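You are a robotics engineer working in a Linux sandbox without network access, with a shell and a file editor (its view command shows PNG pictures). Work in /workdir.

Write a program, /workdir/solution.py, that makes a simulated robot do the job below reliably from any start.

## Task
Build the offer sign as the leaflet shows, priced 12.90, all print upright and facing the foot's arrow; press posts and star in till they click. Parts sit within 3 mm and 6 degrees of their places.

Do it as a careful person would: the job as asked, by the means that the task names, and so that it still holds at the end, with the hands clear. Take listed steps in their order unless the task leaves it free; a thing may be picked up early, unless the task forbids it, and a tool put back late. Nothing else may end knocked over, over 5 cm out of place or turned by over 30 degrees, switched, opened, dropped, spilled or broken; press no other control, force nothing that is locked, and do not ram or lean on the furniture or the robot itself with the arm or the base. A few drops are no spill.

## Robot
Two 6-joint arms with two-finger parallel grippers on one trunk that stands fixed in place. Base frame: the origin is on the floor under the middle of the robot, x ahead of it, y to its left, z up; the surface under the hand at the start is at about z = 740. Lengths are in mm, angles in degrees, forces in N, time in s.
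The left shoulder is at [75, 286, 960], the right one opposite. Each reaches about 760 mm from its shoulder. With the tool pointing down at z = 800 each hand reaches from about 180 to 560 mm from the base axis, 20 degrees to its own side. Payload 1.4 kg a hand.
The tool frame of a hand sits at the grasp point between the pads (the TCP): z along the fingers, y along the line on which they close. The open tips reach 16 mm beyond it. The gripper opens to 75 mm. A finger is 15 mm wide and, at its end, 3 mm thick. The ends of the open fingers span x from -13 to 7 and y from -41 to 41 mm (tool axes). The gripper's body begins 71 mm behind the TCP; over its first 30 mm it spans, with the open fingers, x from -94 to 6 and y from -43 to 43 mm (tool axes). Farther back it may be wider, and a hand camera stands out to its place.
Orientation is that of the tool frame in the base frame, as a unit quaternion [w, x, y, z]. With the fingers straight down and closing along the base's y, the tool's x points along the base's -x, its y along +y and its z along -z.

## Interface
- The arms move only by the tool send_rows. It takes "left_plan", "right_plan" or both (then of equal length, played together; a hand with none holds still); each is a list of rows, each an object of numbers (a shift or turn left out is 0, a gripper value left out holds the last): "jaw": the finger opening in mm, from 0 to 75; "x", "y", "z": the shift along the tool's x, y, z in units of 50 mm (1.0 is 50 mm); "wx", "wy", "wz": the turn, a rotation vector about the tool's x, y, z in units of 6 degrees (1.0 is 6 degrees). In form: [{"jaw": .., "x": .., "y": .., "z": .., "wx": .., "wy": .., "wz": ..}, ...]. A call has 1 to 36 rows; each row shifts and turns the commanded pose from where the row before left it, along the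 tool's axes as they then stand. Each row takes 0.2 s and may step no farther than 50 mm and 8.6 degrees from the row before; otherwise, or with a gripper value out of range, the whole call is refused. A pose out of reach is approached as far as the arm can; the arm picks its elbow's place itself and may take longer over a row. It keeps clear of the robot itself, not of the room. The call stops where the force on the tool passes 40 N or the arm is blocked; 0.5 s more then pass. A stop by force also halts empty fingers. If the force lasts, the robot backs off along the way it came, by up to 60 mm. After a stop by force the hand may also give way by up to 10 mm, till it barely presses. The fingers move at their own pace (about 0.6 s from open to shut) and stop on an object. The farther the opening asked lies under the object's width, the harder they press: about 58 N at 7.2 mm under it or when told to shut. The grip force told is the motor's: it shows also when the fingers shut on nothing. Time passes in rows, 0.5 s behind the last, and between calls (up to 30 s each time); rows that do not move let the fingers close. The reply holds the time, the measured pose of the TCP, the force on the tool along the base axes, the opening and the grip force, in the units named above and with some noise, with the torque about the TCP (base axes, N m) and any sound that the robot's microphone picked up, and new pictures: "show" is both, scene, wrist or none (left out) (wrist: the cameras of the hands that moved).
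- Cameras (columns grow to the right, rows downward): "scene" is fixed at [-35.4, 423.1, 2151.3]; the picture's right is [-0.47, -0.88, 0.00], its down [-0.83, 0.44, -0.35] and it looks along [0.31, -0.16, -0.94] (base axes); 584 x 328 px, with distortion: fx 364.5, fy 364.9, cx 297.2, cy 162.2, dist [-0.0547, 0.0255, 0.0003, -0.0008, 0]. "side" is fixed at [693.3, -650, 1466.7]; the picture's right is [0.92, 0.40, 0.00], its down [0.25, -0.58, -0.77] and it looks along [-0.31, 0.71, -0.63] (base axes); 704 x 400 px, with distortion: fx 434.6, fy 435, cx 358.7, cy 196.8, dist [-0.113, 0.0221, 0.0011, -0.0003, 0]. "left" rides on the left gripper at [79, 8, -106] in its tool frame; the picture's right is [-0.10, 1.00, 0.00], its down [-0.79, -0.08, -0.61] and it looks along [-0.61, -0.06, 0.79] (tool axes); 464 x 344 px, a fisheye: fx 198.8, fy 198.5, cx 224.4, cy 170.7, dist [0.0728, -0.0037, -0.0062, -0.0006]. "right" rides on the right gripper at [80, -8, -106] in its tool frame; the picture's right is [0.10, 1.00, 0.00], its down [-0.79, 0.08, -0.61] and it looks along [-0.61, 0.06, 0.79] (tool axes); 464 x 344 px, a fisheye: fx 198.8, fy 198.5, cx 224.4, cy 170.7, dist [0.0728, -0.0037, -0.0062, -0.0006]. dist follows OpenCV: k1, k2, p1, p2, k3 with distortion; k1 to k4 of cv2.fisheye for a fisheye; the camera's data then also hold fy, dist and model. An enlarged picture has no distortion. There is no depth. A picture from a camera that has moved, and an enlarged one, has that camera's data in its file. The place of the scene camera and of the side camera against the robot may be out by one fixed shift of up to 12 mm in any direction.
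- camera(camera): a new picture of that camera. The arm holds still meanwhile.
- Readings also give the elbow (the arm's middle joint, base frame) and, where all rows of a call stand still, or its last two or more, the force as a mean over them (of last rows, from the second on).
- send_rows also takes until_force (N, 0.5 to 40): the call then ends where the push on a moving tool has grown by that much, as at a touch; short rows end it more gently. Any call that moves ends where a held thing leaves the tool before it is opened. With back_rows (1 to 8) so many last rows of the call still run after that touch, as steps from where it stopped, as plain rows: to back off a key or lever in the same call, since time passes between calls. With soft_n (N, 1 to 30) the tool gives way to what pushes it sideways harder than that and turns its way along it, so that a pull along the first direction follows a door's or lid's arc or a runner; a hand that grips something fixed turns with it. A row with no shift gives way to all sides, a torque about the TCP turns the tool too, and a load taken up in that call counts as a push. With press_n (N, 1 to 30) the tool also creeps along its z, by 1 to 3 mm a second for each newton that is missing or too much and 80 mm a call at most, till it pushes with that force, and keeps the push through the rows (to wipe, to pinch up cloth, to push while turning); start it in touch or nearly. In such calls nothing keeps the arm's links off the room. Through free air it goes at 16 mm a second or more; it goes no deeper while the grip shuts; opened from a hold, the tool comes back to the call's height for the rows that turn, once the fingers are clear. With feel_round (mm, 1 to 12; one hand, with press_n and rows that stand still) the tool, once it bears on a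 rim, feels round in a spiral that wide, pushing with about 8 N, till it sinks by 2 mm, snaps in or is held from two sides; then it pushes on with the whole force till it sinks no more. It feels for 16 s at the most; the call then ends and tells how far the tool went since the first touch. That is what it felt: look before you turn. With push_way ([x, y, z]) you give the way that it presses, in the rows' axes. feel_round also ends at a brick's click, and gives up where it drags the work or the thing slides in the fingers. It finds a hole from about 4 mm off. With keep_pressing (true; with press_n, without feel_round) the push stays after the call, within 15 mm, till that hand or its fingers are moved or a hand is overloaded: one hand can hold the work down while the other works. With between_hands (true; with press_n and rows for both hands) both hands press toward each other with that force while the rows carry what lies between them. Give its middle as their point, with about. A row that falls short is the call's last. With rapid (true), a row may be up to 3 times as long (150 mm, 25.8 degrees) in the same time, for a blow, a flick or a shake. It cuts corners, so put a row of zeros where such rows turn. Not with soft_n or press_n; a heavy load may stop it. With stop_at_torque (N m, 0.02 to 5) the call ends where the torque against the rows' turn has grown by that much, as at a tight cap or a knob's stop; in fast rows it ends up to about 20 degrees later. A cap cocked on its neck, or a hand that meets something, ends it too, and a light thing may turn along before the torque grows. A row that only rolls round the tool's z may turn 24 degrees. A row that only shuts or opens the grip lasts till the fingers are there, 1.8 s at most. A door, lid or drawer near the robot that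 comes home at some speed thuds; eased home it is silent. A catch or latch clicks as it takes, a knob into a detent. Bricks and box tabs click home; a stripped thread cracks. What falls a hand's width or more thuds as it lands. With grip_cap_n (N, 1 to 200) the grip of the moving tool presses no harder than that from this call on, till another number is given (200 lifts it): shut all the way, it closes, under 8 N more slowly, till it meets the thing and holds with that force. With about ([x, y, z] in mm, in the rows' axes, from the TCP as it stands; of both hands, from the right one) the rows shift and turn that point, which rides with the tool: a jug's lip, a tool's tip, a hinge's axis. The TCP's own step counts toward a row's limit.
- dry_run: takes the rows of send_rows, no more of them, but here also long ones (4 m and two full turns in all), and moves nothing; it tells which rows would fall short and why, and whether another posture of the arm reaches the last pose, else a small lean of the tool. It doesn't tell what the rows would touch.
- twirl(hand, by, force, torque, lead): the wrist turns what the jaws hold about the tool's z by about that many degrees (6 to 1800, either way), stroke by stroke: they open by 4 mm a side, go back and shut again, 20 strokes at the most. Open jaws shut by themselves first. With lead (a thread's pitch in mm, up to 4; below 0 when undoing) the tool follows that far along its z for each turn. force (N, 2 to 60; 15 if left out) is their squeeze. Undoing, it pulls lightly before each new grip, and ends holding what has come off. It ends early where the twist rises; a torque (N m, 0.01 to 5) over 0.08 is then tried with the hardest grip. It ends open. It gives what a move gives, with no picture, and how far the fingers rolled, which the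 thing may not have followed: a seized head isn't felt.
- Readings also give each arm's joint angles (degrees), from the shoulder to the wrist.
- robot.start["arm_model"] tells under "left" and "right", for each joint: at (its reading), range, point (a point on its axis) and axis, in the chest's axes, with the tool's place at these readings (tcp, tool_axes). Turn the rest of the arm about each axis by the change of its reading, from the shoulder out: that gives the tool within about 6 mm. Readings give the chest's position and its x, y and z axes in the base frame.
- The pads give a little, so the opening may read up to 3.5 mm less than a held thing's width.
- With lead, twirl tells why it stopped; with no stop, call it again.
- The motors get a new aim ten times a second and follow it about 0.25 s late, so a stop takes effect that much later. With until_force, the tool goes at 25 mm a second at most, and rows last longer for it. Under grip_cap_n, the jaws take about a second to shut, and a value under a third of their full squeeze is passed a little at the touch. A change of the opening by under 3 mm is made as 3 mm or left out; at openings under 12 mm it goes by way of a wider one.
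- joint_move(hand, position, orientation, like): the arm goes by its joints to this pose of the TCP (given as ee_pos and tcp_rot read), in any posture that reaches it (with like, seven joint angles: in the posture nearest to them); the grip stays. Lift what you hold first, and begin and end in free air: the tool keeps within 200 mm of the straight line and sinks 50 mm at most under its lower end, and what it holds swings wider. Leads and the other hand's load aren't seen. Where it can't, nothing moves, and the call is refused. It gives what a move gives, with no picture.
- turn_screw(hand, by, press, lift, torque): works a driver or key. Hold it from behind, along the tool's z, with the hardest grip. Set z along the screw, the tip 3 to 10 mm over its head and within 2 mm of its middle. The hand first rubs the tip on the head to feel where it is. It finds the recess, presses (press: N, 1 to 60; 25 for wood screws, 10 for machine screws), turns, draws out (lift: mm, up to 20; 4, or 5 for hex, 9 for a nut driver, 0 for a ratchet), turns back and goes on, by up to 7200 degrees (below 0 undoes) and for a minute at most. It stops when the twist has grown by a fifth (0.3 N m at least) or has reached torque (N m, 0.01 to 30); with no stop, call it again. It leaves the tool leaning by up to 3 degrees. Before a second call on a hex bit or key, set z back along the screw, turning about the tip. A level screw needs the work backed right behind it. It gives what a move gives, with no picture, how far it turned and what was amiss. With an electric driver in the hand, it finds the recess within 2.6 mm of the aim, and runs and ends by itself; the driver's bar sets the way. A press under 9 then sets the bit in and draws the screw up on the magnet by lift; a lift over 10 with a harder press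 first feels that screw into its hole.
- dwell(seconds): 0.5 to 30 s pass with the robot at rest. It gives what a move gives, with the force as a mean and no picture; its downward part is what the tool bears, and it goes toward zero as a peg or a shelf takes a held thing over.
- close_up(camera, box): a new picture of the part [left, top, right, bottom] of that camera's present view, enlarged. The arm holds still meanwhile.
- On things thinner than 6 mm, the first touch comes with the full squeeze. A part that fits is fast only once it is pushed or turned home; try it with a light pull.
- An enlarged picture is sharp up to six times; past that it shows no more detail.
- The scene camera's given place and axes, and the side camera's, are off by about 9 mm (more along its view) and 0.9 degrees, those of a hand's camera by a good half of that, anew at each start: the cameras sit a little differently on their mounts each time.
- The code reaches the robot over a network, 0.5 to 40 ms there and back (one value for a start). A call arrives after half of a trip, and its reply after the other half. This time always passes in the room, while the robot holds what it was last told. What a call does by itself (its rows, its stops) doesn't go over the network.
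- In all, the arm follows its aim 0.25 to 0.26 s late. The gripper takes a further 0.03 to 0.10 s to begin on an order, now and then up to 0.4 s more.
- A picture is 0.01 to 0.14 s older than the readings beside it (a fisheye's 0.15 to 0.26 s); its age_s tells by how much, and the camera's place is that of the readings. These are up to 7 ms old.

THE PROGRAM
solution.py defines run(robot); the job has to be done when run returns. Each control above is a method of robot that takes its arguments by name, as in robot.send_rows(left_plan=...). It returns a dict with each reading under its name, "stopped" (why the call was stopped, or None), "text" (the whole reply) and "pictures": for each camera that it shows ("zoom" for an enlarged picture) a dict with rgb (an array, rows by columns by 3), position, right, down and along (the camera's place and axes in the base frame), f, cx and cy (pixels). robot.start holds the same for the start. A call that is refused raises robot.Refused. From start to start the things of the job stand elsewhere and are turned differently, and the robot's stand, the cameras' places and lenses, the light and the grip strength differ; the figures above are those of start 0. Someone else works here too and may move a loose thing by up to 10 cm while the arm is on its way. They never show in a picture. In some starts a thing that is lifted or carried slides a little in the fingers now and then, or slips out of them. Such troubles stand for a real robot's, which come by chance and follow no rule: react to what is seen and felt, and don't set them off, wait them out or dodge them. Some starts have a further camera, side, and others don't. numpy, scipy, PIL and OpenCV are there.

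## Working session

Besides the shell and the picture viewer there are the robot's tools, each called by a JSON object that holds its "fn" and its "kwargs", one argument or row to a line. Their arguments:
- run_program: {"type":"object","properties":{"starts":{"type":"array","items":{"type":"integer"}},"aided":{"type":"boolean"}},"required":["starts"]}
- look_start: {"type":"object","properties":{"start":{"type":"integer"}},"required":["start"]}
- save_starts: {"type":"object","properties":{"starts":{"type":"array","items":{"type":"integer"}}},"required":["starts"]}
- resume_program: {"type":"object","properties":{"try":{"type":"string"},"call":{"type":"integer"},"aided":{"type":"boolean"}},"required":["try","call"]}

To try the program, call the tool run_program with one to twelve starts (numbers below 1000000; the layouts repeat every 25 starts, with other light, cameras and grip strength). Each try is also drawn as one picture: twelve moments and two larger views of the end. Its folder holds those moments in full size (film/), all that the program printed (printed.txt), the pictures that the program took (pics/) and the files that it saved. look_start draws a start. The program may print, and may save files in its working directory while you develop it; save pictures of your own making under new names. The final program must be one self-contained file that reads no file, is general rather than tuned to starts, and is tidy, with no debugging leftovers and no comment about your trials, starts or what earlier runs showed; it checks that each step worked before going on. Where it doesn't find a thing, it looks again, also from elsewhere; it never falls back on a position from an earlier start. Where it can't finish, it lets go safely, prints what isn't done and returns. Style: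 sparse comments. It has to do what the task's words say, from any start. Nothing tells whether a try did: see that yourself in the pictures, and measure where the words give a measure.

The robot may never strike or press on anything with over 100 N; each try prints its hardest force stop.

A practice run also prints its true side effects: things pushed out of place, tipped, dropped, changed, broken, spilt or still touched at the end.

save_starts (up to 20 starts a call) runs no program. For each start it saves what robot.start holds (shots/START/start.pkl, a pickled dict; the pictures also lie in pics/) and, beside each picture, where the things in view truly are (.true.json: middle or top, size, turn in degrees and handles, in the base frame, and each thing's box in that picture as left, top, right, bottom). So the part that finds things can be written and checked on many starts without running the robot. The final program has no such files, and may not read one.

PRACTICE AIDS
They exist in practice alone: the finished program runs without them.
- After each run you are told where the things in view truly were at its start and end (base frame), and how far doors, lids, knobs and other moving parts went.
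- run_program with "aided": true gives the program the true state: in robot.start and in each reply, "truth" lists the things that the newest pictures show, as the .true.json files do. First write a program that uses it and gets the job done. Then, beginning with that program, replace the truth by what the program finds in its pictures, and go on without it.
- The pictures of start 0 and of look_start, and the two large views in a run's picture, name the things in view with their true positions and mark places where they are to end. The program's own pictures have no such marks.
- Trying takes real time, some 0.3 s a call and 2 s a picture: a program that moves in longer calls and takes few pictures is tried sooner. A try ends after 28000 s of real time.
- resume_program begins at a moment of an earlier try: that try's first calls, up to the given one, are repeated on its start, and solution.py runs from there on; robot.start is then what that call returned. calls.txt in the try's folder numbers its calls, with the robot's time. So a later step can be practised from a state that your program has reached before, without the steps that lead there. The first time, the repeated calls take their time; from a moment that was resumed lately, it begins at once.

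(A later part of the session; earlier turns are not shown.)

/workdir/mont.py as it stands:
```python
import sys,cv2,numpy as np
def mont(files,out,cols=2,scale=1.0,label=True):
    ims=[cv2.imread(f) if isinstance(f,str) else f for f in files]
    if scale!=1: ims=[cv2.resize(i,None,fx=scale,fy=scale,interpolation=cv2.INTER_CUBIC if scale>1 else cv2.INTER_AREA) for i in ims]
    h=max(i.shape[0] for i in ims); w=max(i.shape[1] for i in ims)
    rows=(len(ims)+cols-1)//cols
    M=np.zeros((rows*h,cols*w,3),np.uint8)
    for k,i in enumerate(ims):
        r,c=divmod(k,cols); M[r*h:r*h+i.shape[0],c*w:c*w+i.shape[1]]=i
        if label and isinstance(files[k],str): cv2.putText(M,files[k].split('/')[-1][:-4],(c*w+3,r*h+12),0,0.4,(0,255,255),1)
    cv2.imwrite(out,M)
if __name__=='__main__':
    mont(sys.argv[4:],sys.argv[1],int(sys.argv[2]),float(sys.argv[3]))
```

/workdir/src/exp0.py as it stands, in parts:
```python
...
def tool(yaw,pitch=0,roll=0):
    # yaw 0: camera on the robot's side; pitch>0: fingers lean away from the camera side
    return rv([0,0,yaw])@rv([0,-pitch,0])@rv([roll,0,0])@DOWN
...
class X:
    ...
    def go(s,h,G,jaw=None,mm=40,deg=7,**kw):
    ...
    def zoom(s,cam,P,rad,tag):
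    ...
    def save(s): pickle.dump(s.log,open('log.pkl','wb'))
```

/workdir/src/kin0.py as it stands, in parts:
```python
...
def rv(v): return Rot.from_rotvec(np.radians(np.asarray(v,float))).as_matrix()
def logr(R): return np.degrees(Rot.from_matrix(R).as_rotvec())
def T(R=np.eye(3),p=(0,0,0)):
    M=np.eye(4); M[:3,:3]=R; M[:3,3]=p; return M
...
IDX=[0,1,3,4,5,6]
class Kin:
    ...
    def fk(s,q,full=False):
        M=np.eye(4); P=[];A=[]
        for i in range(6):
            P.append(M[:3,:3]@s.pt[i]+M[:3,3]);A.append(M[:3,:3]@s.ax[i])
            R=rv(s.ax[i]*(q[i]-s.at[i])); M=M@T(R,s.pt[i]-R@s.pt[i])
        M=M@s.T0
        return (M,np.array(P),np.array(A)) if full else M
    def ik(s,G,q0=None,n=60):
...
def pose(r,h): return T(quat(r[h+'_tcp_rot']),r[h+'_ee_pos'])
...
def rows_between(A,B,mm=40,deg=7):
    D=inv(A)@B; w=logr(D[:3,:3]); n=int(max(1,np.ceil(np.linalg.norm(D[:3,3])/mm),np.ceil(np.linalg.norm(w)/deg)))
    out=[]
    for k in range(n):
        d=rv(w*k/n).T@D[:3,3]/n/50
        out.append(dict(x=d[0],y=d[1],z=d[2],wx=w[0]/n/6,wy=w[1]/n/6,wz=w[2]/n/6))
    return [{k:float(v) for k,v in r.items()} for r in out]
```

View /workdir/v/a.png

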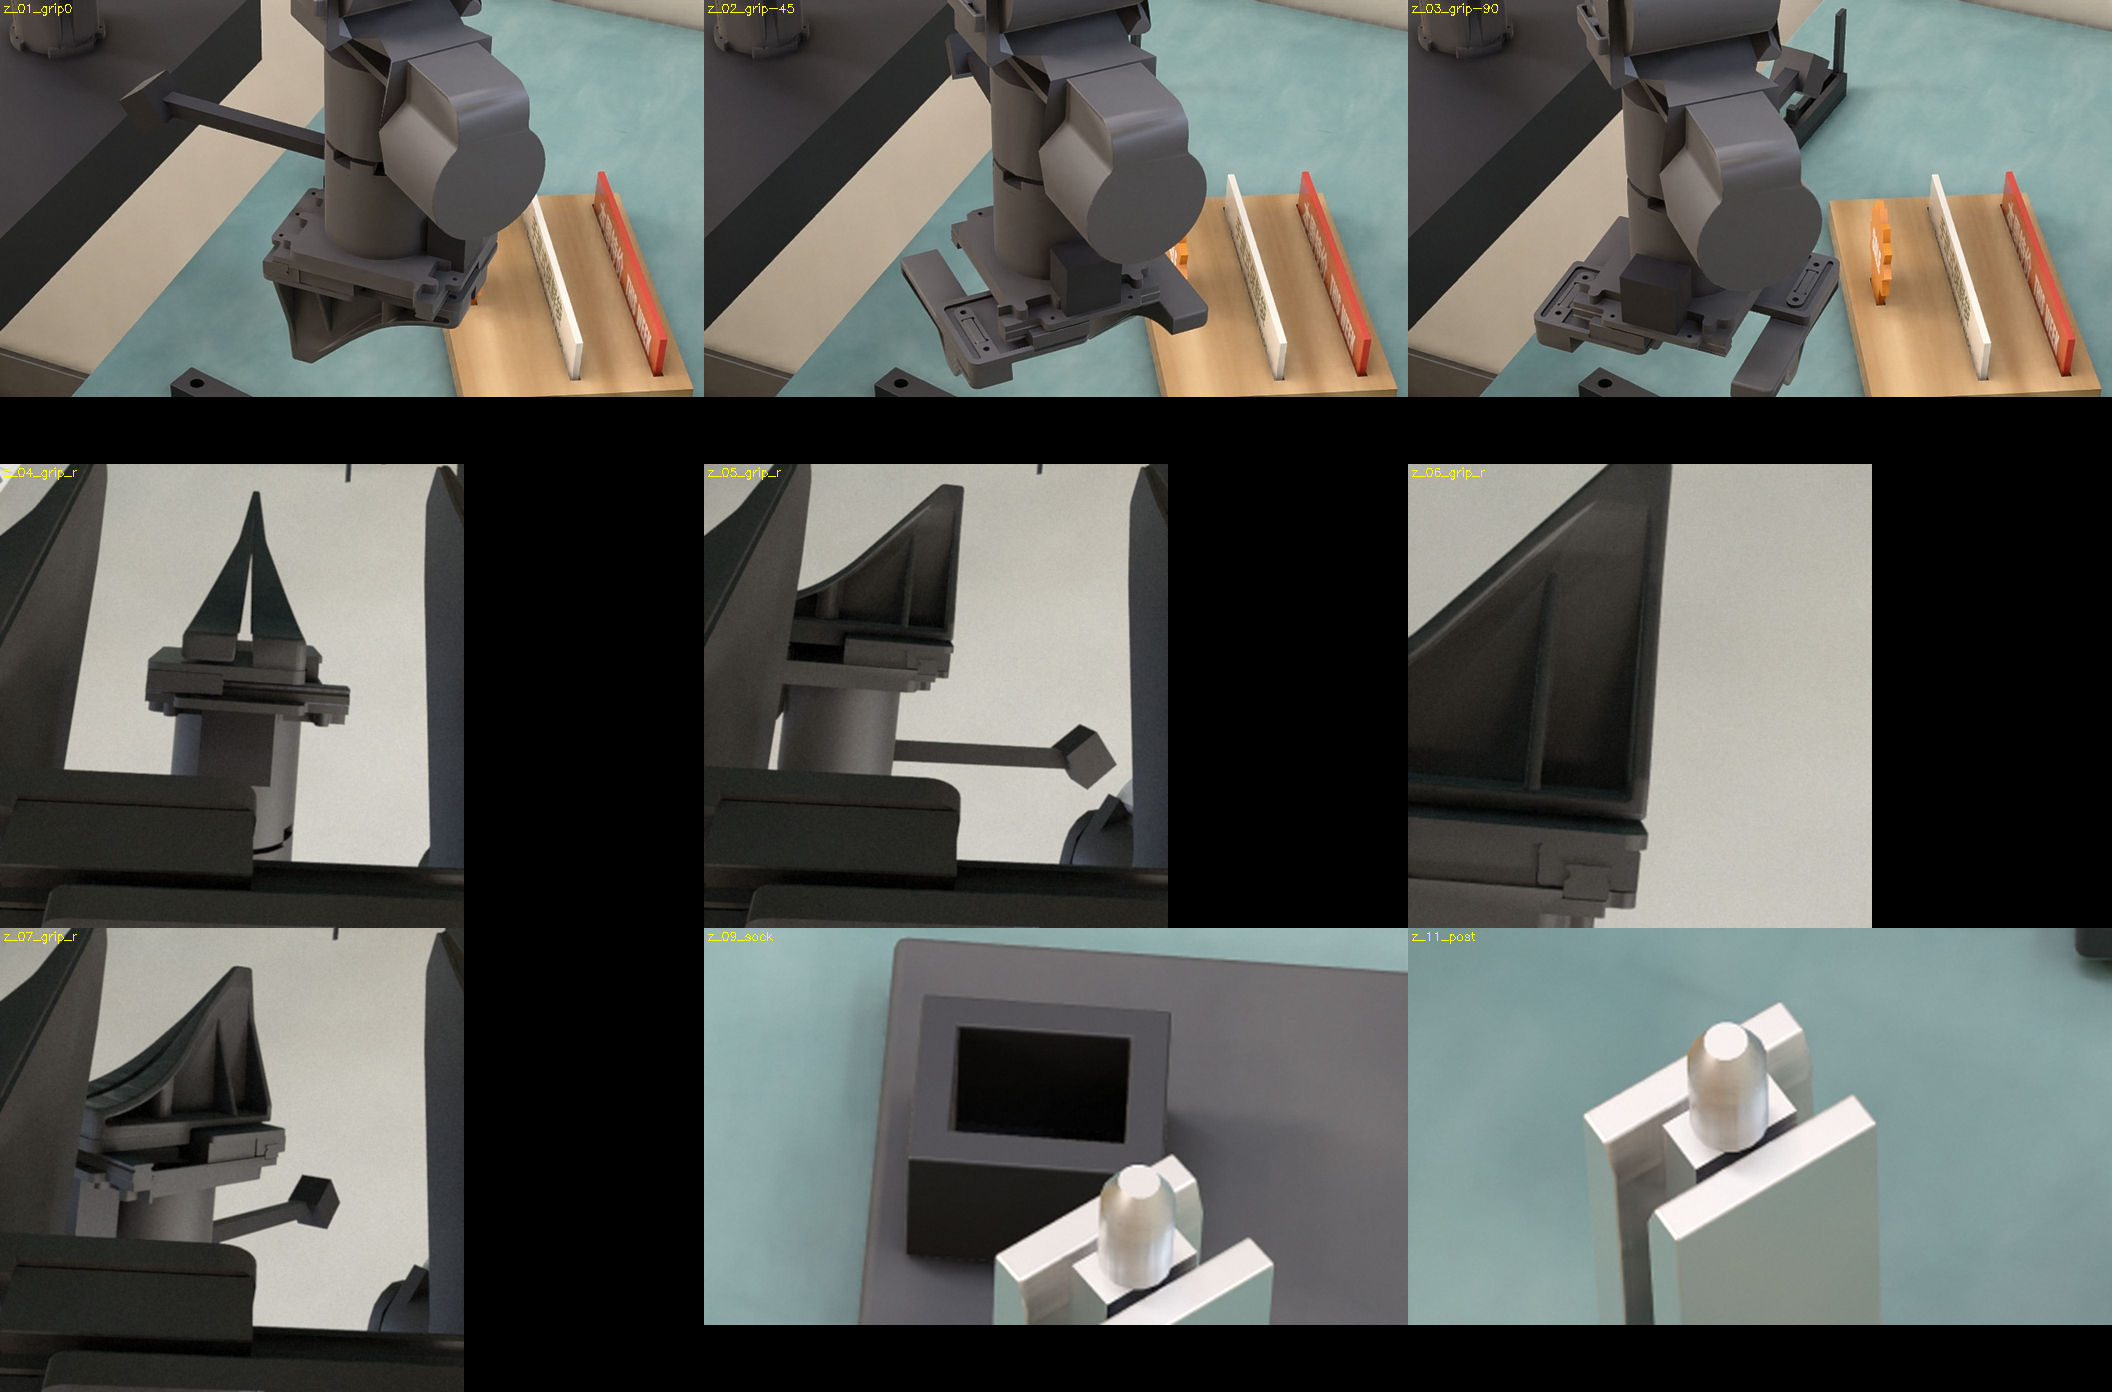

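View /workdir/v/b.png

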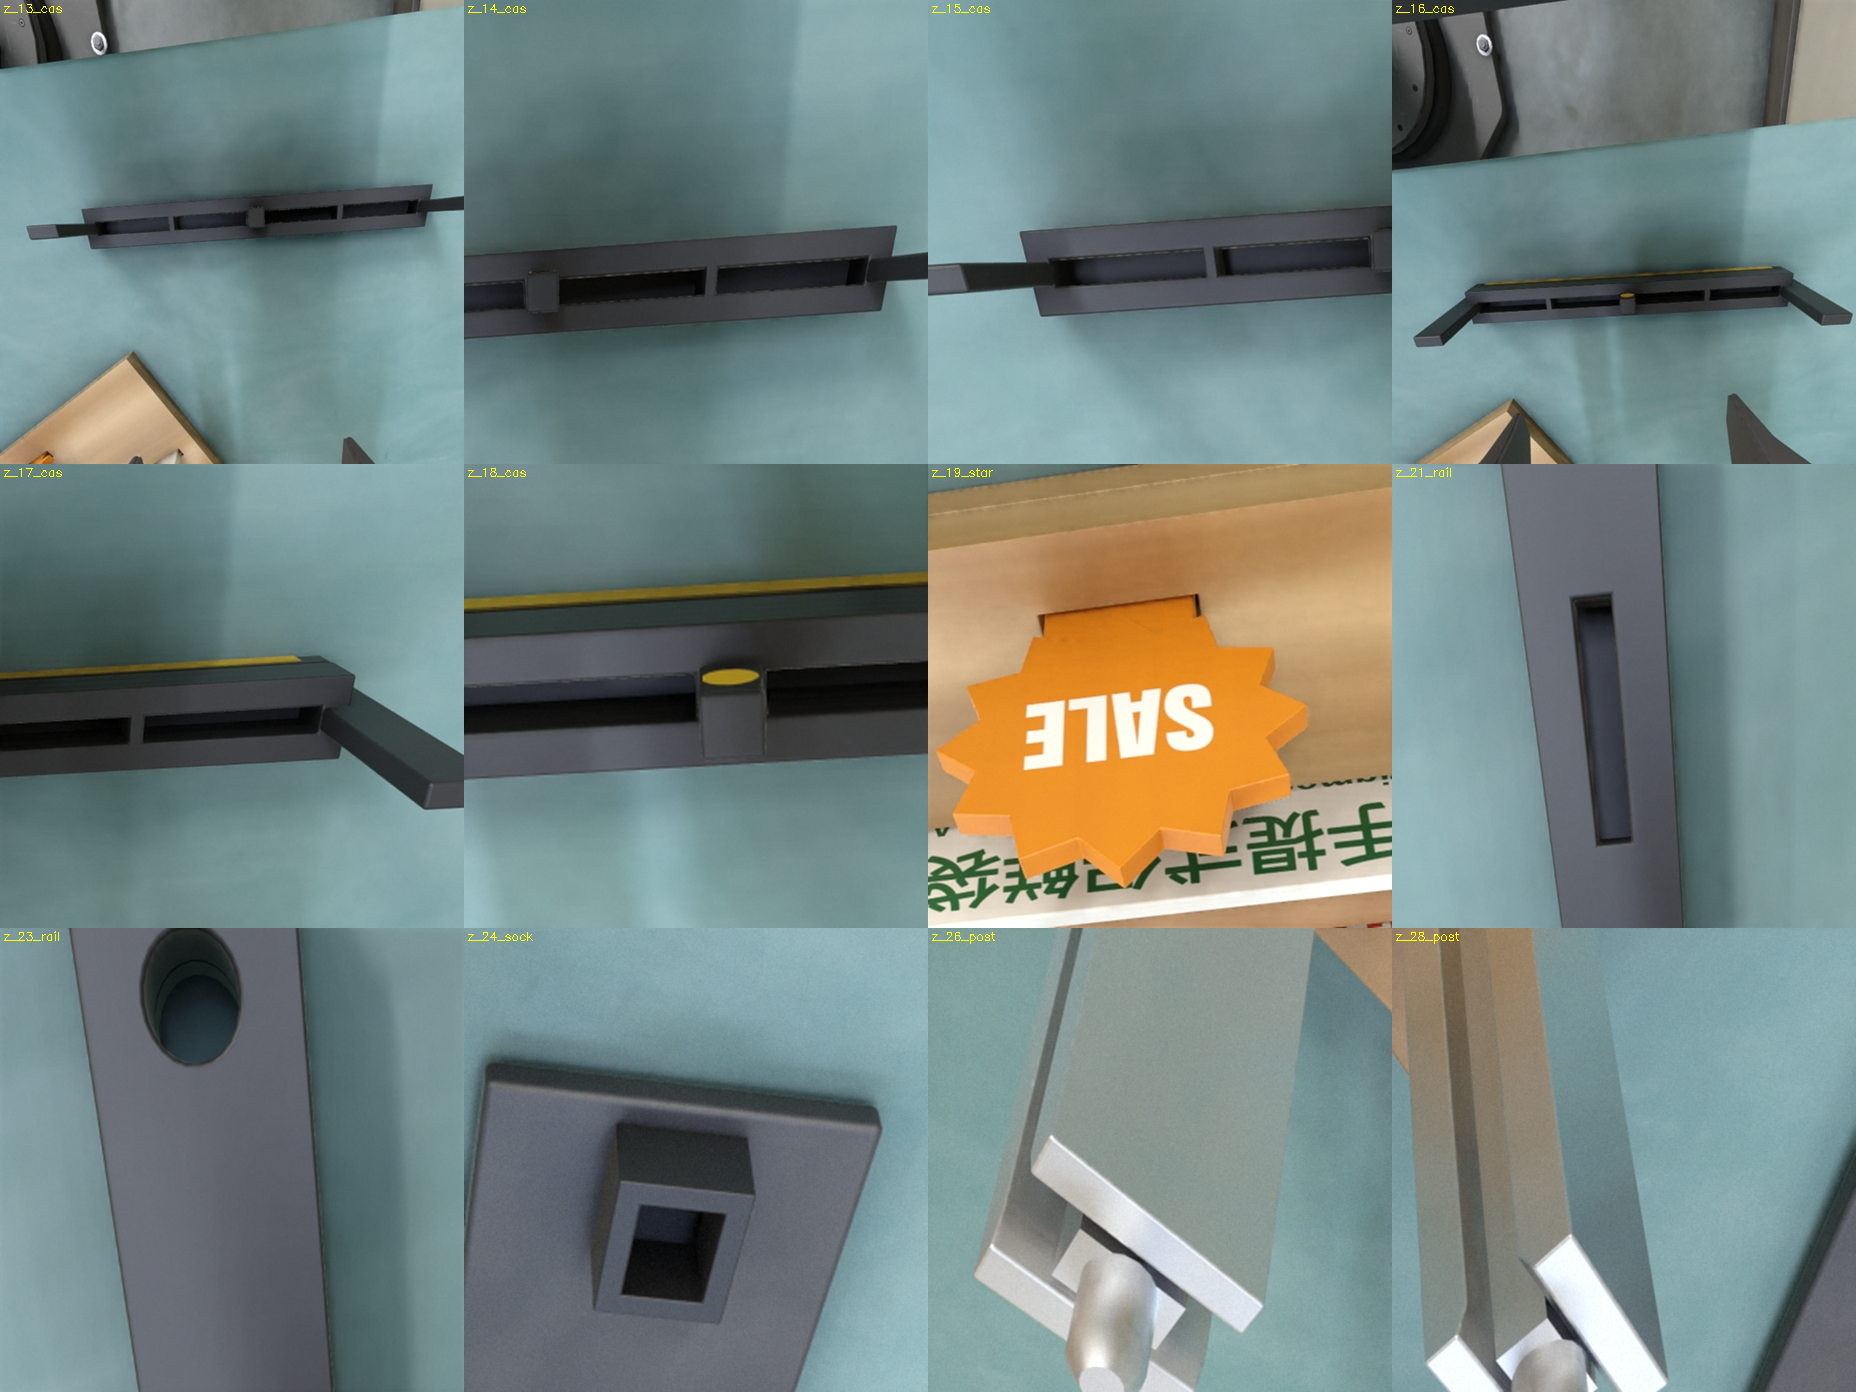

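```bash
cd /workdir; cat > an1.py <<'E'
exec(open('src/kin0.py').read()); exec(open('src/exp0.py').read())
import json,glob
def truth(s):
    th={}
    for f in glob.glob(f'/workdir/shots/{s}/pics/*.true.json'):
        for t in json.load(open(f))['things']: th.setdefault(t['name'],{})[tuple(t['centre'])]=t
    return {k:list(v.values()) for k,v in th.items()}
if __name__=='__main__':
  d=pickle.load(open('shots/0/start.pkl','rb')); K=Kin(d,'left')
  for s in (1,2,3,6,7,9,12):
    t=truth(s)['header slat'][0]
    for flip in (0,180):
        out=[]
        for pitch in (-40,-20,0,20,40):
            best=None
            for roll in range(0,25,2):
                for off in (0,-30,30):
                    y=t['yaw']+flip
                    p=np.array([*t['centre'][:2],790])+rv([0,0,y])@[off,0,0]
                    G=T(tool(y,pitch,roll*(1 if flip==0 else -1)),p)
                    q,e=K.ik(G,[0,60,40,70,90,y*.9 if flip==0 else 80],25)
                    if e<.5 and q[2]>22: best=(roll,off,int(q[5])); break
                if best: break
            out.append(best)
        print(s,t['centre'],t['yaw'],flip,out)
E
python3 an1.py
cat src/kin0.py src/exp0.py > solution.py; cat >> solution.py <<'E'
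def run(robot):
    x=X(robot)
    def rep(h,tag):
        r=x.r; M=pose(r,h); print(tag,'err',M[:3,3]-x.C[h][:3,3],logr(M[:3,:3]@x.C[h][:3,:3].T),'F',r[h+'_ft_force'],'w',r[h+'_gripper_width'],r[h+'_grasp_force'],[l for l in r['text'].split('\n') if not l.startswith(('left_','right_','chest','time','left j','right j'))])
    def jaw(h,w,**kw):
        x.r=robot.send_rows(**{h+'_plan':[dict(jaw=w),{},{},{}]},**kw); rep(h,'jaw')
    def pick(h,R,p,up,w=40,back=60):
        p=np.array(p,float)
        x.go(h,T(R,p-R[:,2]*back+[0,0,30]),jaw=w); x.go(h,T(R,p),mm=15); rep(h,'at')
        x.zoom(h,p,60,'pre'); jaw(h,0); x.go(h,T(R,p+[0,0,up]),mm=10); rep(h,'lifted'); x.zoom(h,p+[0,0,up-20],110,'own')
    x.go('left',T(tool(0),(300,250,1000)))
    # post
    x.go('right',T(tool(-31,45),(430,-230,1000)))
    pick('right',tool(-31,45),(563,-258,900),60)
    x.go('right',T(tool(0,45),(450,-100,980)))
    x.go('left',T(tool(-90,50),(450,60,850)))
    x.zoom('left',(450,-100,920),110,'post');x.zoom('left',(450,-100,835),22,'postend');x.zoom('side',(450,-100,835),22,'postend')
    x.go('right',T(tool(60,45),(450,-100,980)))
    x.zoom('left',(450,-100,835),25,'postend');x.zoom('side',(450,-100,835),22,'postend')
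    x.go('left',T(tool(-60,20),(400,250,950)))
    x.go('right',T(tool(0,45),(450,-150,980)))
    x.go('right',T(tool(-31,45),(563,-258,960)))
    x.go('right',T(tool(-31,45),(563,-258,902)),mm=10); rep('right','back'); jaw('right',50)
    x.go('right',T(tool(-31,45),(480,-210,990)))
    # tile
    x.go('right',T(tool(-76),(350,-150,950)))
    pick('right',tool(-76),(321,-113,812),60,w=30)
    x.go('right',T(tool(-10),(400,-50,920)))
    x.go('left',T(tool(-90,70),(400,60,820)))
    x.zoom('left',(400,-50,890),50,'tile');x.zoom('side',(400,-50,890),40,'tile')
    x.go('right',T(tool(-90),(400,-50,920)))
    x.zoom('left',(400,-50,870),30,'tile');x.zoom('side',(400,-50,890),40,'tile')
    x.go('left',T(tool(-60,20),(400,250,950)))
    x.go('right',T(tool(-76),(321,-113,860)))
    x.go('right',T(tool(-76),(321,-113,814)),mm=10); rep('right','back'); jaw('right',30)
    x.go('right',T(tool(-76),(321,-113,900)))
    x.go('right',T(tool(0),(321,-300,950)))
    # star
    pick('left',tool(-62),(409,253,818),60,w=30)
    x.go('left',T(tool(0),(400,50,920)))
    x.go('right',T(tool(90,70),(400,-60,850)))
    x.zoom('right',(400,50,890),50,'star');x.zoom('side',(400,50,890),40,'star')
    x.go('left',T(tool(-90),(400,50,920)))
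    x.zoom('right',(400,50,860),30,'star');x.zoom('side',(400,50,890),40,'star')
    x.go('right',T(tool(60,30),(350,-200,950)))
    x.go('left',T(tool(-62),(409,253,870)));x.go('left',T(tool(-62),(409,253,820)),mm=10); rep('left','back'); jaw('left',30)
    x.go('left',T(tool(-62),(409,253,900)))
    # cassette
    pick('left',tool(-92),(270,434,765),120,w=40)
    x.go('left',T(tool(0),(400,80,920)))
    x.go('right',T(tool(90,70),(400,-60,850)))
    x.zoom('right',(400,80,930),110,'cas');x.zoom('right',(490,80,910),30,'cas');x.zoom('side',(400,80,930),60,'cas')
    x.go('right',T(tool(60,30),(350,-200,950)))
    x.go('left',T(tool(-92),(270,434,900)));x.go('left',T(tool(-92),(270,434,767)),mm=10); rep('left','back'); jaw('left',40)
    x.go('left',T(tool(-92),(270,434,900)))
    x.go('left',T(tool(-12),(384,100,900)))
    pick('left',tool(-12),(384,67,762),120,w=50)
    x.go('left',T(tool(0,0,-40),(400,80,950)))
    x.go('right',T(tool(90,70),(400,-60,850)))
    x.zoom('right',(400,80,940),120,'rail');x.zoom('right',(505,80,940),25,'rail')
    x.go('right',T(tool(60,30),(350,-200,950)))
    x.go('left',T(tool(-12),(384,67,850)));x.go('left',T(tool(-12),(384,67,764)),mm=10); jaw('left',50)
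    x.go('left',T(tool(-12),(384,200,950)))
    # foot
    x.go('right',T(tool(-20),(400,-150,950)))
    pick('right',tool(-71),(500,-119,770),40,w=70)
    x.r=robot.dwell(seconds=1); rep('right','dwell'); x.zoom('side',(600,-85,790),130,'foot')
    x.go('right',T(tool(-130),(470,-60,810)));x.go('right',T(tool(-130),(470,-60,771)),mm=10);jaw('right',70)
    x.go('right',T(tool(-130),(470,-60,900)))
    x.save()
E
```

```text
1 [575.0, 389.0, 769.0] -77.0 0 [(6, -30, -74), (2, -30, -79), (0, 0, -82), (0, 0, -88), (0, 0, -96)]
1 [575.0, 389.0, 769.0] -77.0 180 [(2, -30, 79), (0, 0, 81), (0, 0, 88), (0, 0, 95), (2, 30, 98)]
2 [558.0, 416.0, 769.0] -100.0 0 [(0, 0, -99), (0, 0, -103), (0, 0, -108), (0, 0, -116), (12, 30, -118)]
2 [558.0, 416.0, 769.0] -100.0 180 [(18, -30, 57), (6, -30, 59), (0, 0, 62), (0, 0, 67), (0, 0, 70)]
3 [598.0, 452.0, 769.0] -70.0 0 [(14, -30, -80), (10, -30, -81), (8, -30, -84), (8, 0, -84), (6, 30, -85)]
3 [598.0, 452.0, 769.0] -70.0 180 [(8, -30, 87), (8, 0, 86), (8, 0, 89), (8, 0, 93), (10, 30, 93)]
6 [609.0, 267.0, 769.0] -94.0 0 [(10, -30, -83), (6, -30, -85), (6, 0, -85), (6, 0, -90), (6, 30, -91)]
6 [609.0, 267.0, 769.0] -94.0 180 [(10, -30, 82), (6, -30, 83), (6, 0, 84), (6, 0, 88), (6, 30, 90)]
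7 [592.0, 408.0, 769.0] -107.0 0 [(0, 0, -107), (0, 0, -109), (0, 0, -114), (6, 30, -117), (24, 30, -117)]
7 [592.0, 408.0, 769.0] -107.0 180 [None, (18, -30, 56), (6, -30, 59), (0, 0, 61), (0, 0, 63)]
9 [528.0, 450.0, 769.0] -65.0 0 [(2, -30, -66), (0, 0, -70), (0, 0, -77), (0, 0, -84), (0, 0, -91)]
9 [528.0, 450.0, 769.0] -65.0 180 [(0, 0, 78), (0, 0, 85), (0, 0, 92), (0, 0, 99), (0, 0, 109)]
12 [550.0, 278.0, 769.0] -85.0 0 [(2, -30, -65), (0, 0, -70), (0, 0, -77), (0, 0, -83), (0, 0, -91)]
12 [550.0, 278.0, 769.0] -85.0 180 [(0, 0, 78), (0, 0, 85), (0, 0, 92), (0, 0, 99), (0, 0, 110)]
```

{"fn": "run_program", "kwargs": {
  "starts": [0],
  "aided": true
}}

```text
start 0: the program ran to its end; ended at 138 s after 101 calls; force stops 0; side effects: none; picture: runs/006_start0/film.png
truly, at the start (base frame, mm): sign foot middle [600.0, -85.0, 757.0], turned -161.0 degrees; name slat middle [457.0, 279.0, 769.0], turned -62.0 degrees; header slat middle [506.0, 306.0, 769.0], turned -62.0 degrees; price cassette middle [270.0, 434.0, 778.0], turned -92.0 degrees; figure nine tile middle [259.0, -129.0, 780.0], turned -76.0 degrees; figure one tile middle [293.0, -265.0, 780.0], turned -76.0 degrees; figure zero tile middle [321.0, -113.0, 780.0], turned -76.0 degrees; figure two tile middle [338.0, -181.0, 780.0], turned -76.0 degrees; top rail middle [384.0, 67.0, 749.0], turned -12.0 degrees; sign post middle [521.0, -327.0, 846.0], turned -121.0 degrees; sign post middle [563.0, -258.0, 846.0], turned -121.0 degrees; sale star middle [409.0, 253.0, 788.0], turned -62.0 degrees; figure five tile middle [276.0, -197.0, 780.0], turned -76.0 degrees; figure seven tile middle [355.0, -249.0, 780.0], turned -76.0 degrees; tile block middle [307.0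, -189.0, 751.0], turned -76.0 degrees; post block middle [542.0, -292.0, 757.0], turned -121.0 degrees
truly, at the end (base frame, mm): sign foot middle [601.0, -87.0, 757.0], turned -160.0 degrees; name slat middle [457.0, 280.0, 769.0], turned -62.0 degrees; header slat middle [506.0, 306.0, 769.0], turned -62.0 degrees; price cassette middle [271.0, 434.0, 778.0], turned -92.0 degrees; figure nine tile middle [258.0, -129.0, 780.0], turned -75.0 degrees; figure one tile middle [293.0, -265.0, 780.0], turned -75.0 degrees; figure zero tile middle [322.0, -121.0, 778.0], turned -75.0 degrees; figure two tile middle [338.0, -182.0, 780.0], turned -76.0 degrees; top rail middle [385.0, 70.0, 749.0], turned -11.0 degrees; sign post middle [520.0, -327.0, 846.0], turned -120.0 degrees; sign post middle [560.0, -258.0, 846.0], turned -120.0 degrees; sale star middle [420.0, 234.0, 788.0], turned -61.0 degrees; post block middle [540.0, -292.0, 757.0], turned -120.0 degrees; figure seven tile middle [355.0, -248.0, 780.0], turned -75.0 degrees; tile block middle [307.0, -189.0, 751.0], turned -75.0 degrees; slat block middle [457.0, 280.0, 750.0], turned -62.0 degrees
 [ 0.06  2.24 -0.13] F [-0.5, -0.4, -3.2] w 23.7 58.0 []
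back err [ 7.8 -0.6 29.9] [-0.83 -3.27 -0.1 ] F [1.1, 1.8, 8.5] w 23.7 57.9 []
jaw err [ 0.8 -1.   6.9] [-0.73 -0.85  0.04] F [-0.4, 0.9, 0.2] w 49.7 0.0 []
at err [ 1.6 -0.7  4.7] [-0.08 -0.66 -0.1 ] F [0.6, -0.7, 1.5] w 29.6 0.1 []
jaw err [ 2.3 -0.3  4.2] [ 0.12 -0.97 -0.19] F [0.5, -1.2, 1.8] w 3.9 57.9 []
lifted err [-2.2 -3.7 -5.5] [-0.63  0.49 -0.35] F [2.4, 0.8, -3.3] w 3.9 57.6 []
unreachable right [400. -50. 920.] [ 31.22  28.74  82.14  69.11  89.99 118.  ] 11.521603823609622
back err [ 0.1  1.9 15. ] [ 0.22 -0.46  0.54] F [-0.2, -0.7, 9.8] w 3.9 58.2 []
jaw err [-0.3  1.2  2.8] [ 0.25 -0.05  0.38] F [0.6, 0.4, 0.8] w 29.9 0.0 []
at err [ 0.6 -1.4  3.6] [-0.51 -0.63 -0.26] F [0.0, 0.0, 2.7] w 30.2 0.0 []
jaw err [-0.2 -1.4  2.3] [-0.33 -0.33 -0.01] F [-0.4, 0.1, 1.7] w 4.2 58.7 []
lifted err [-3.9  0.2 -8. ] [ 0.2   1.22 -0.01] F [-0.1, 1.0, -3.7] w 4.2 57.7 []
back err [ 0.2 -1.2  6.2] [ 0.1  -0.73  0.15] F [1.4, -0.2, 1.7] w 4.2 58.2 []
jaw err [-0.1 -0.6  6.2] [ 0.1  -0.73  0.25] F [0.8, -0.9, 0.8] w 30.2 0.1 []
at err [-0.2  1.6  3.2] [ 0.72 -0.42  0.22] F [0.4, -0.4, 1.8] w 40.2 0.0 []
jaw err [-1.1  1.   2.3] [ 0.4  -0.25  0.38] F [-1.4, -1.0, 2.7] w 17.6 57.4 []
lifted err [-5.2 -1.6 -4.5] [-0.14  1.14  0.38] F [0.6, 0.1, -3.1] w 17.6 57.9 []
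back err [0.  0.3 2.3] [0.41 0.07 0.06] F [0.1, 0.8, 1.2] w 17.6 58.1 []
jaw err [-0.3  0.5  2.3] [0.41 0.07 0.22] F [0.6, -1.1, 1.3] w 39.5 0.0 []
at err [ 3.  -1.8  7.1] [-0.52 -0.52 -0.06] F [0.7, 0.0, 1.8] w 49.5 0.0 []
jaw err [ 2.2 -1.5  6.1] [-0.49 -0.29  0.07] F [0.7, -0.1, 1.2] w 21.2 58.3 []
lifted err [ -2.2   1.8 -10.5] [0.58 1.09 0.07] F [4.0, -2.1, -3.1] w 21.2 57.6 []
jaw err [ 2.6 -2.1  4.4] [-0.61 -0.28  0.18] F [0.6, 0.3, 2.2] w 50.2 0.0 []
at err [2.8 4.8 8.7] [ 0.49 -0.49  0.7 ] F [0.9, 1.1, 1.5] w 69.9 0.0 []
jaw err [1.  4.  6.6] [ 0.89  0.07 -1.02] F [-1.1, -0.1, 3.0] w 36.1 57.7 []
lifted err [  0.9   2.  -27.5] [ 0.2   0.28 -0.86] F [-1.6, -0.9, -10.6] w 35.9 56.6 []
dwell err [  1.2   1.4 -27.5] [ 0.11  0.35 -0.86] F [-1.4, -0.5, -10.0] w 35.9 56.4 []
unreachable right [470. -60. 810.] [ 27.37  42.28  86.11  51.59  89.99 118.  ] 140.7106485260161
unreachable right [470. -60. 771.] [ 27.37  46.42  88.58  44.99  89.99 118.  ] 140.71064852601597
jaw err [  2.1   1.7 -31. ] [ 0.09 -0.07 -1.18] F [-0.5, -0.6, -0.1] w 69.9 0.1 []
unreachable right [470. -60. 900.] [ 27.37  36.41  74.7   68.88  89.99 118.  ] 140.7106485260161
```

```bash
cd /workdir; d=$(ls -d runs/* | tail -1); echo $d;  ls $d | grep z_ | tr '\n' ' '; cat $d/printed.txt | cut -c1-250 | head -12
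```

```text
runs/006_start0
z_01_pre.png z_02_own.png z_03_post.png z_04_postend.png z_05_postend.png z_06_postend.png z_07_postend.png z_08_pre.png z_09_own.png z_10_tile.png z_11_tile.png z_12_tile.png z_13_tile.png z_14_pre.png z_15_own.png z_16_star.png z_17_star.png z_18_star.png z_19_star.png z_20_pre.png z_21_own.png z_22_cas.png z_23_cas.png z_24_cas.png z_25_pre.png z_26_own.png z_27_rail.png z_28_rail.png z_29_pre.png z_30_own.png z_31_foot.png at err [0.5 1.2 7.5] [-0.1  -0.43 -0.27] F [-0.6, 1.3, 2.1] w 40.0 0.0 []
jaw err [1.6 2.3 7.6] [ 0.28 -0.65 -0.09] F [-0.6, 0.6, 2.5] w 23.7 57.8 []
lifted err [ -4.    1.8 -16.8] [ 0.06  2.24 -0.13] F [-0.5, -0.4, -3.2] w 23.7 58.0 []
back err [ 7.8 -0.6 29.9] [-0.83 -3.27 -0.1 ] F [1.1, 1.8, 8.5] w 23.7 57.9 []
jaw err [ 0.8 -1.   6.9] [-0.73 -0.85  0.04] F [-0.4, 0.9, 0.2] w 49.7 0.0 []
at err [ 1.6 -0.7  4.7] [-0.08 -0.66 -0.1 ] F [0.6, -0.7, 1.5] w 29.6 0.1 []
jaw err [ 2.3 -0.3  4.2] [ 0.12 -0.97 -0.19] F [0.5, -1.2, 1.8] w 3.9 57.9 []
lifted err [-2.2 -3.7 -5.5] [-0.63  0.49 -0.35] F [2.4, 0.8, -3.3] w 3.9 57.6 []
unreachable right [400. -50. 920.] [ 31.22  28.74  82.14  69.11  89.99 118.  ] 11.521603823609622
back err [ 0.1  1.9 15. ] [ 0.22 -0.46  0.54] F [-0.2, -0.7, 9.8] w 3.9 58.2 []
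jaw err [-0.3  1.2  2.8] [ 0.25 -0.05  0.38] F [0.6, 0.4, 0.8] w 29.9 0.0 []
at err [ 0.6 -1.4  3.6] [-0.51 -0.63 -0.26] F [0.0, 0.0, 2.7] w 30.2 0.0 []
```

```bash
cd /workdir; d=runs/006_start0; python3 mont.py v/a.png 5 0.85 $d/z_0[1-5]*.png $d/z_0[89]* $d/z_10* $d/z_12* $d/z_1[568]* $d/z_2[1236789]*  $d/z_30*; python3 mont.py v/b.png 2 0.9 $d/z_07* $d/z_11* $d/z_17* $d/z_31*
```

```text
(no output)
```

View /workdir/v/a.png

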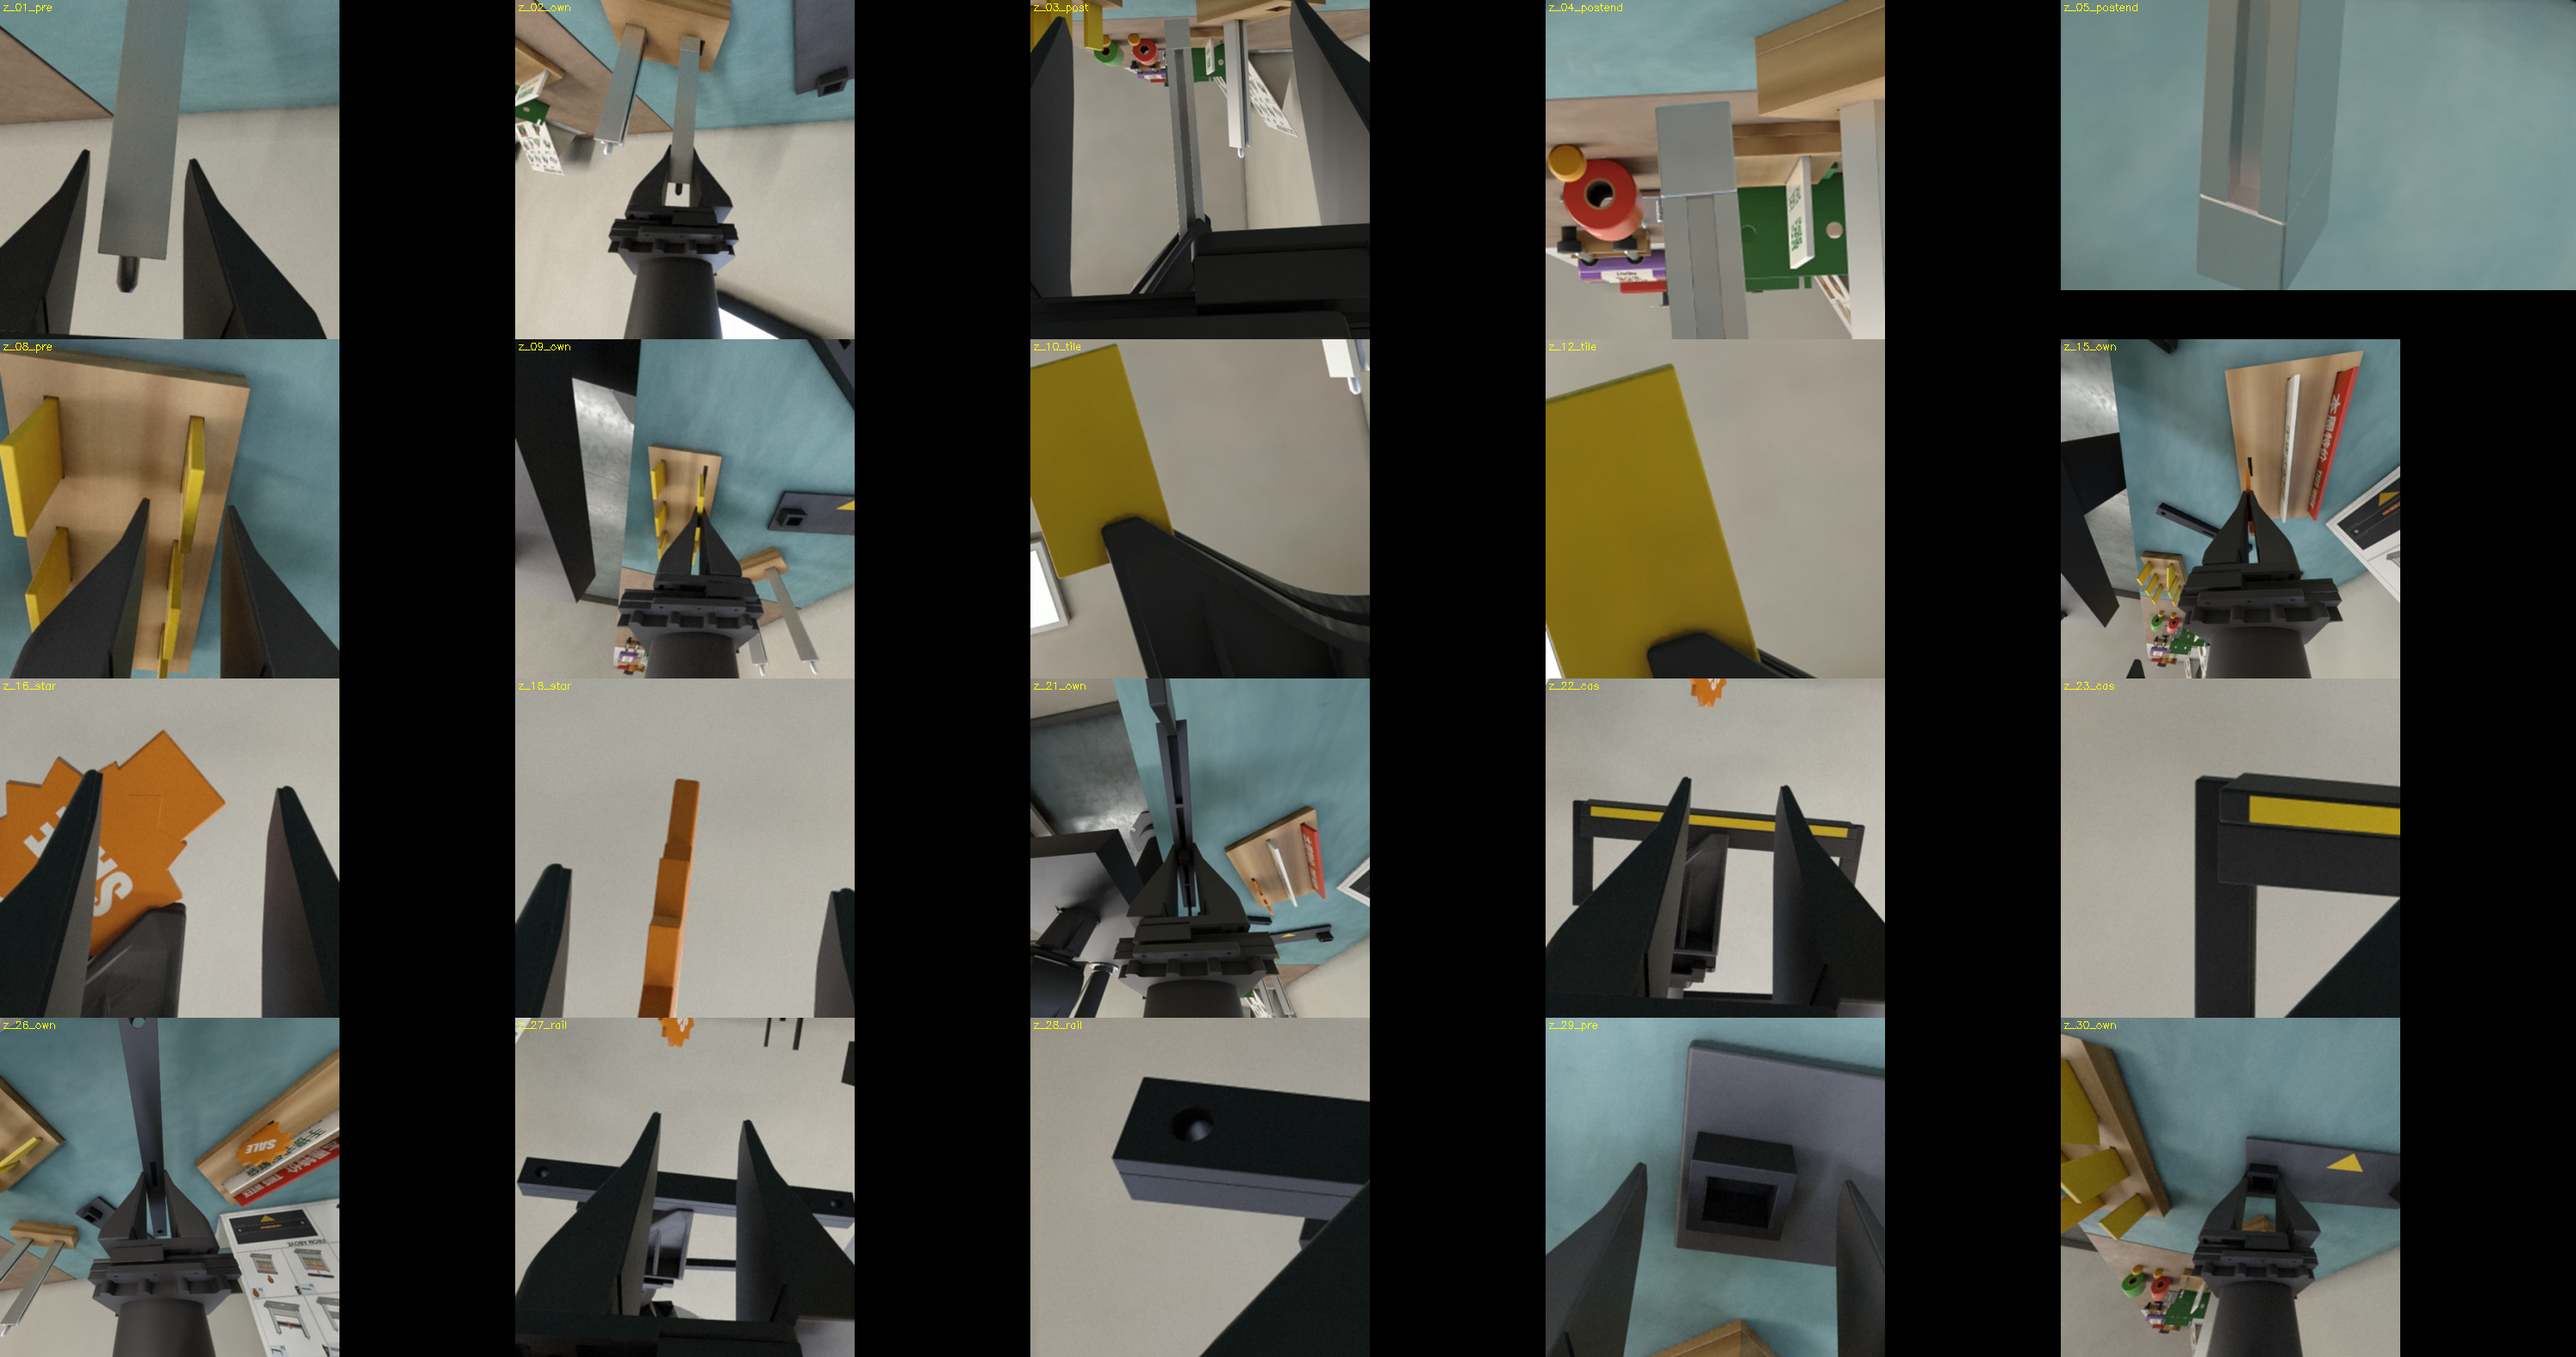

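View /workdir/v/b.png

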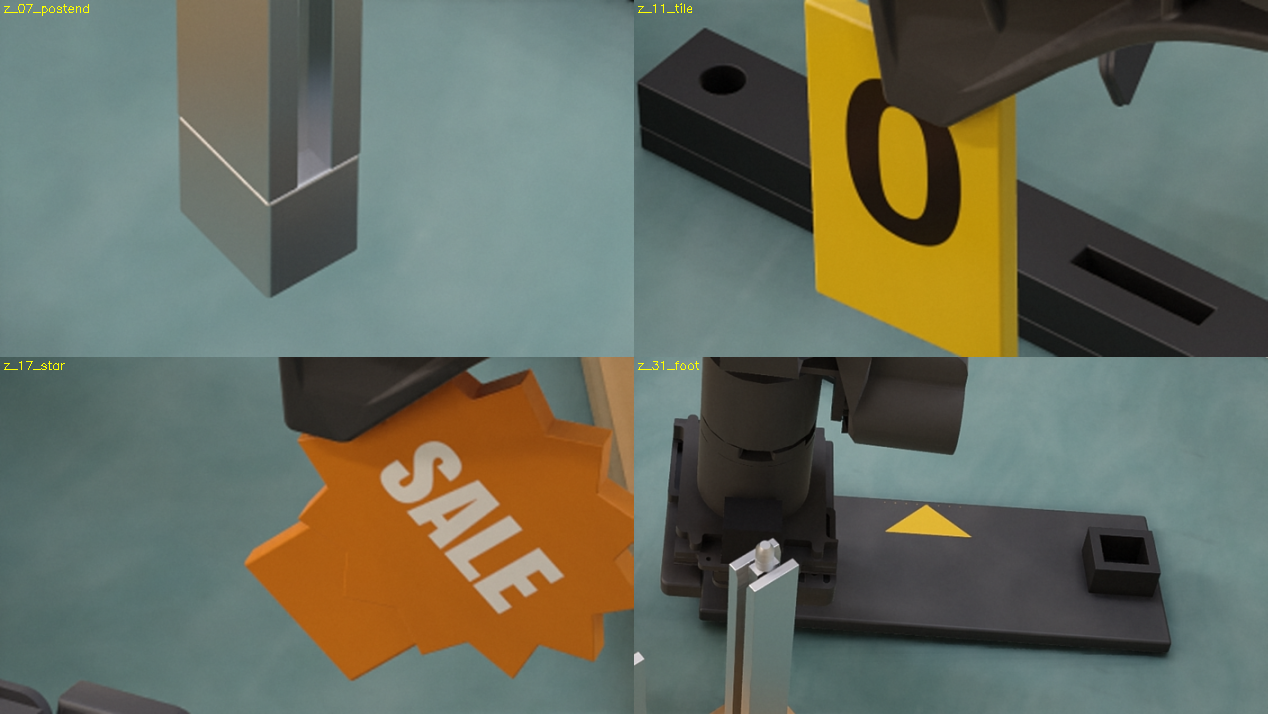

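```bash
cd /workdir
cat src/kin0.py src/exp0.py > solution.py; cat >> solution.py <<'E'
def run(robot):
    x=X(robot); h='left'; K=x.K[h]; out=[]
    def qm(): return K.ik(pose(x.r,h),np.array(x.r[h+'_joint angles'])[IDX])[0]
    def cmd(qs,tag):
        rows=[]
        for q in qs:
            G=K.fk(q); rows+=rows_between(x.C[h],G,49,8.5); x.C[h]=G
        x.r=robot.send_rows(left_plan=rows)
        out.append((tag,np.array(qs[-1]),qm(),np.array(x.r[h+'_joint angles'])[IDX],x.r[h+'_ft_force'],x.r[h+'_torque'],x.r['time_s']))
    x.go('right',T(tool(0),(300,-400,1000)))
    G=T(tool(-90),(400,60,900)); x.go(h,G)
    q0=K.ik(G,qm())[0]; q=q0.copy()
    for k,(n,s) in enumerate(((20,1),(40,-1),(30,1))):
        for i in range(n):
            q=q+s*0.1; cmd([q],'ramp')
    rng=np.random.default_rng(0)
    # decaying dither
    for per in (1,2):
      for rep in range(5):
        q1=q0+rng.normal(0,2,6); cmd([q1],'step'); cmd([q1],'rest')
        n=16//per; amp=np.array([1.6,2,2,2,2,2])
        qs=[]
        for i in range(n): qs+=[q1+amp*(1-i/n)*(-1)**i]*per
        cmd(qs+[q1],f'dither{per}'); cmd([q1],'rest')
    # pulses
    for a in (0.6,0.9,1.2,1.5,1.8,2.2):
        for s in (1,-1,1,-1):
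            qn=qm(); cmd([qn,qn+s*a,qn],f'pulse{s*a}')
    # settle for poses
    for p in ((400,60,800),(330,300,900),(560,300,800),(480,0,950)):
        G=T(tool(-60,10),p); x.go(h,G); q0=K.ik(G,qm())[0]
        for s in (1,-1,1,-1):
            cmd([q0-s*3,q0-s*3,q0-s*2,q0-s*1,q0],f'side{s}'); cmd([q0],f'side{s}r')
    pickle.dump(out,open('out.pkl','wb'))
E
```

```text
(no output)
```

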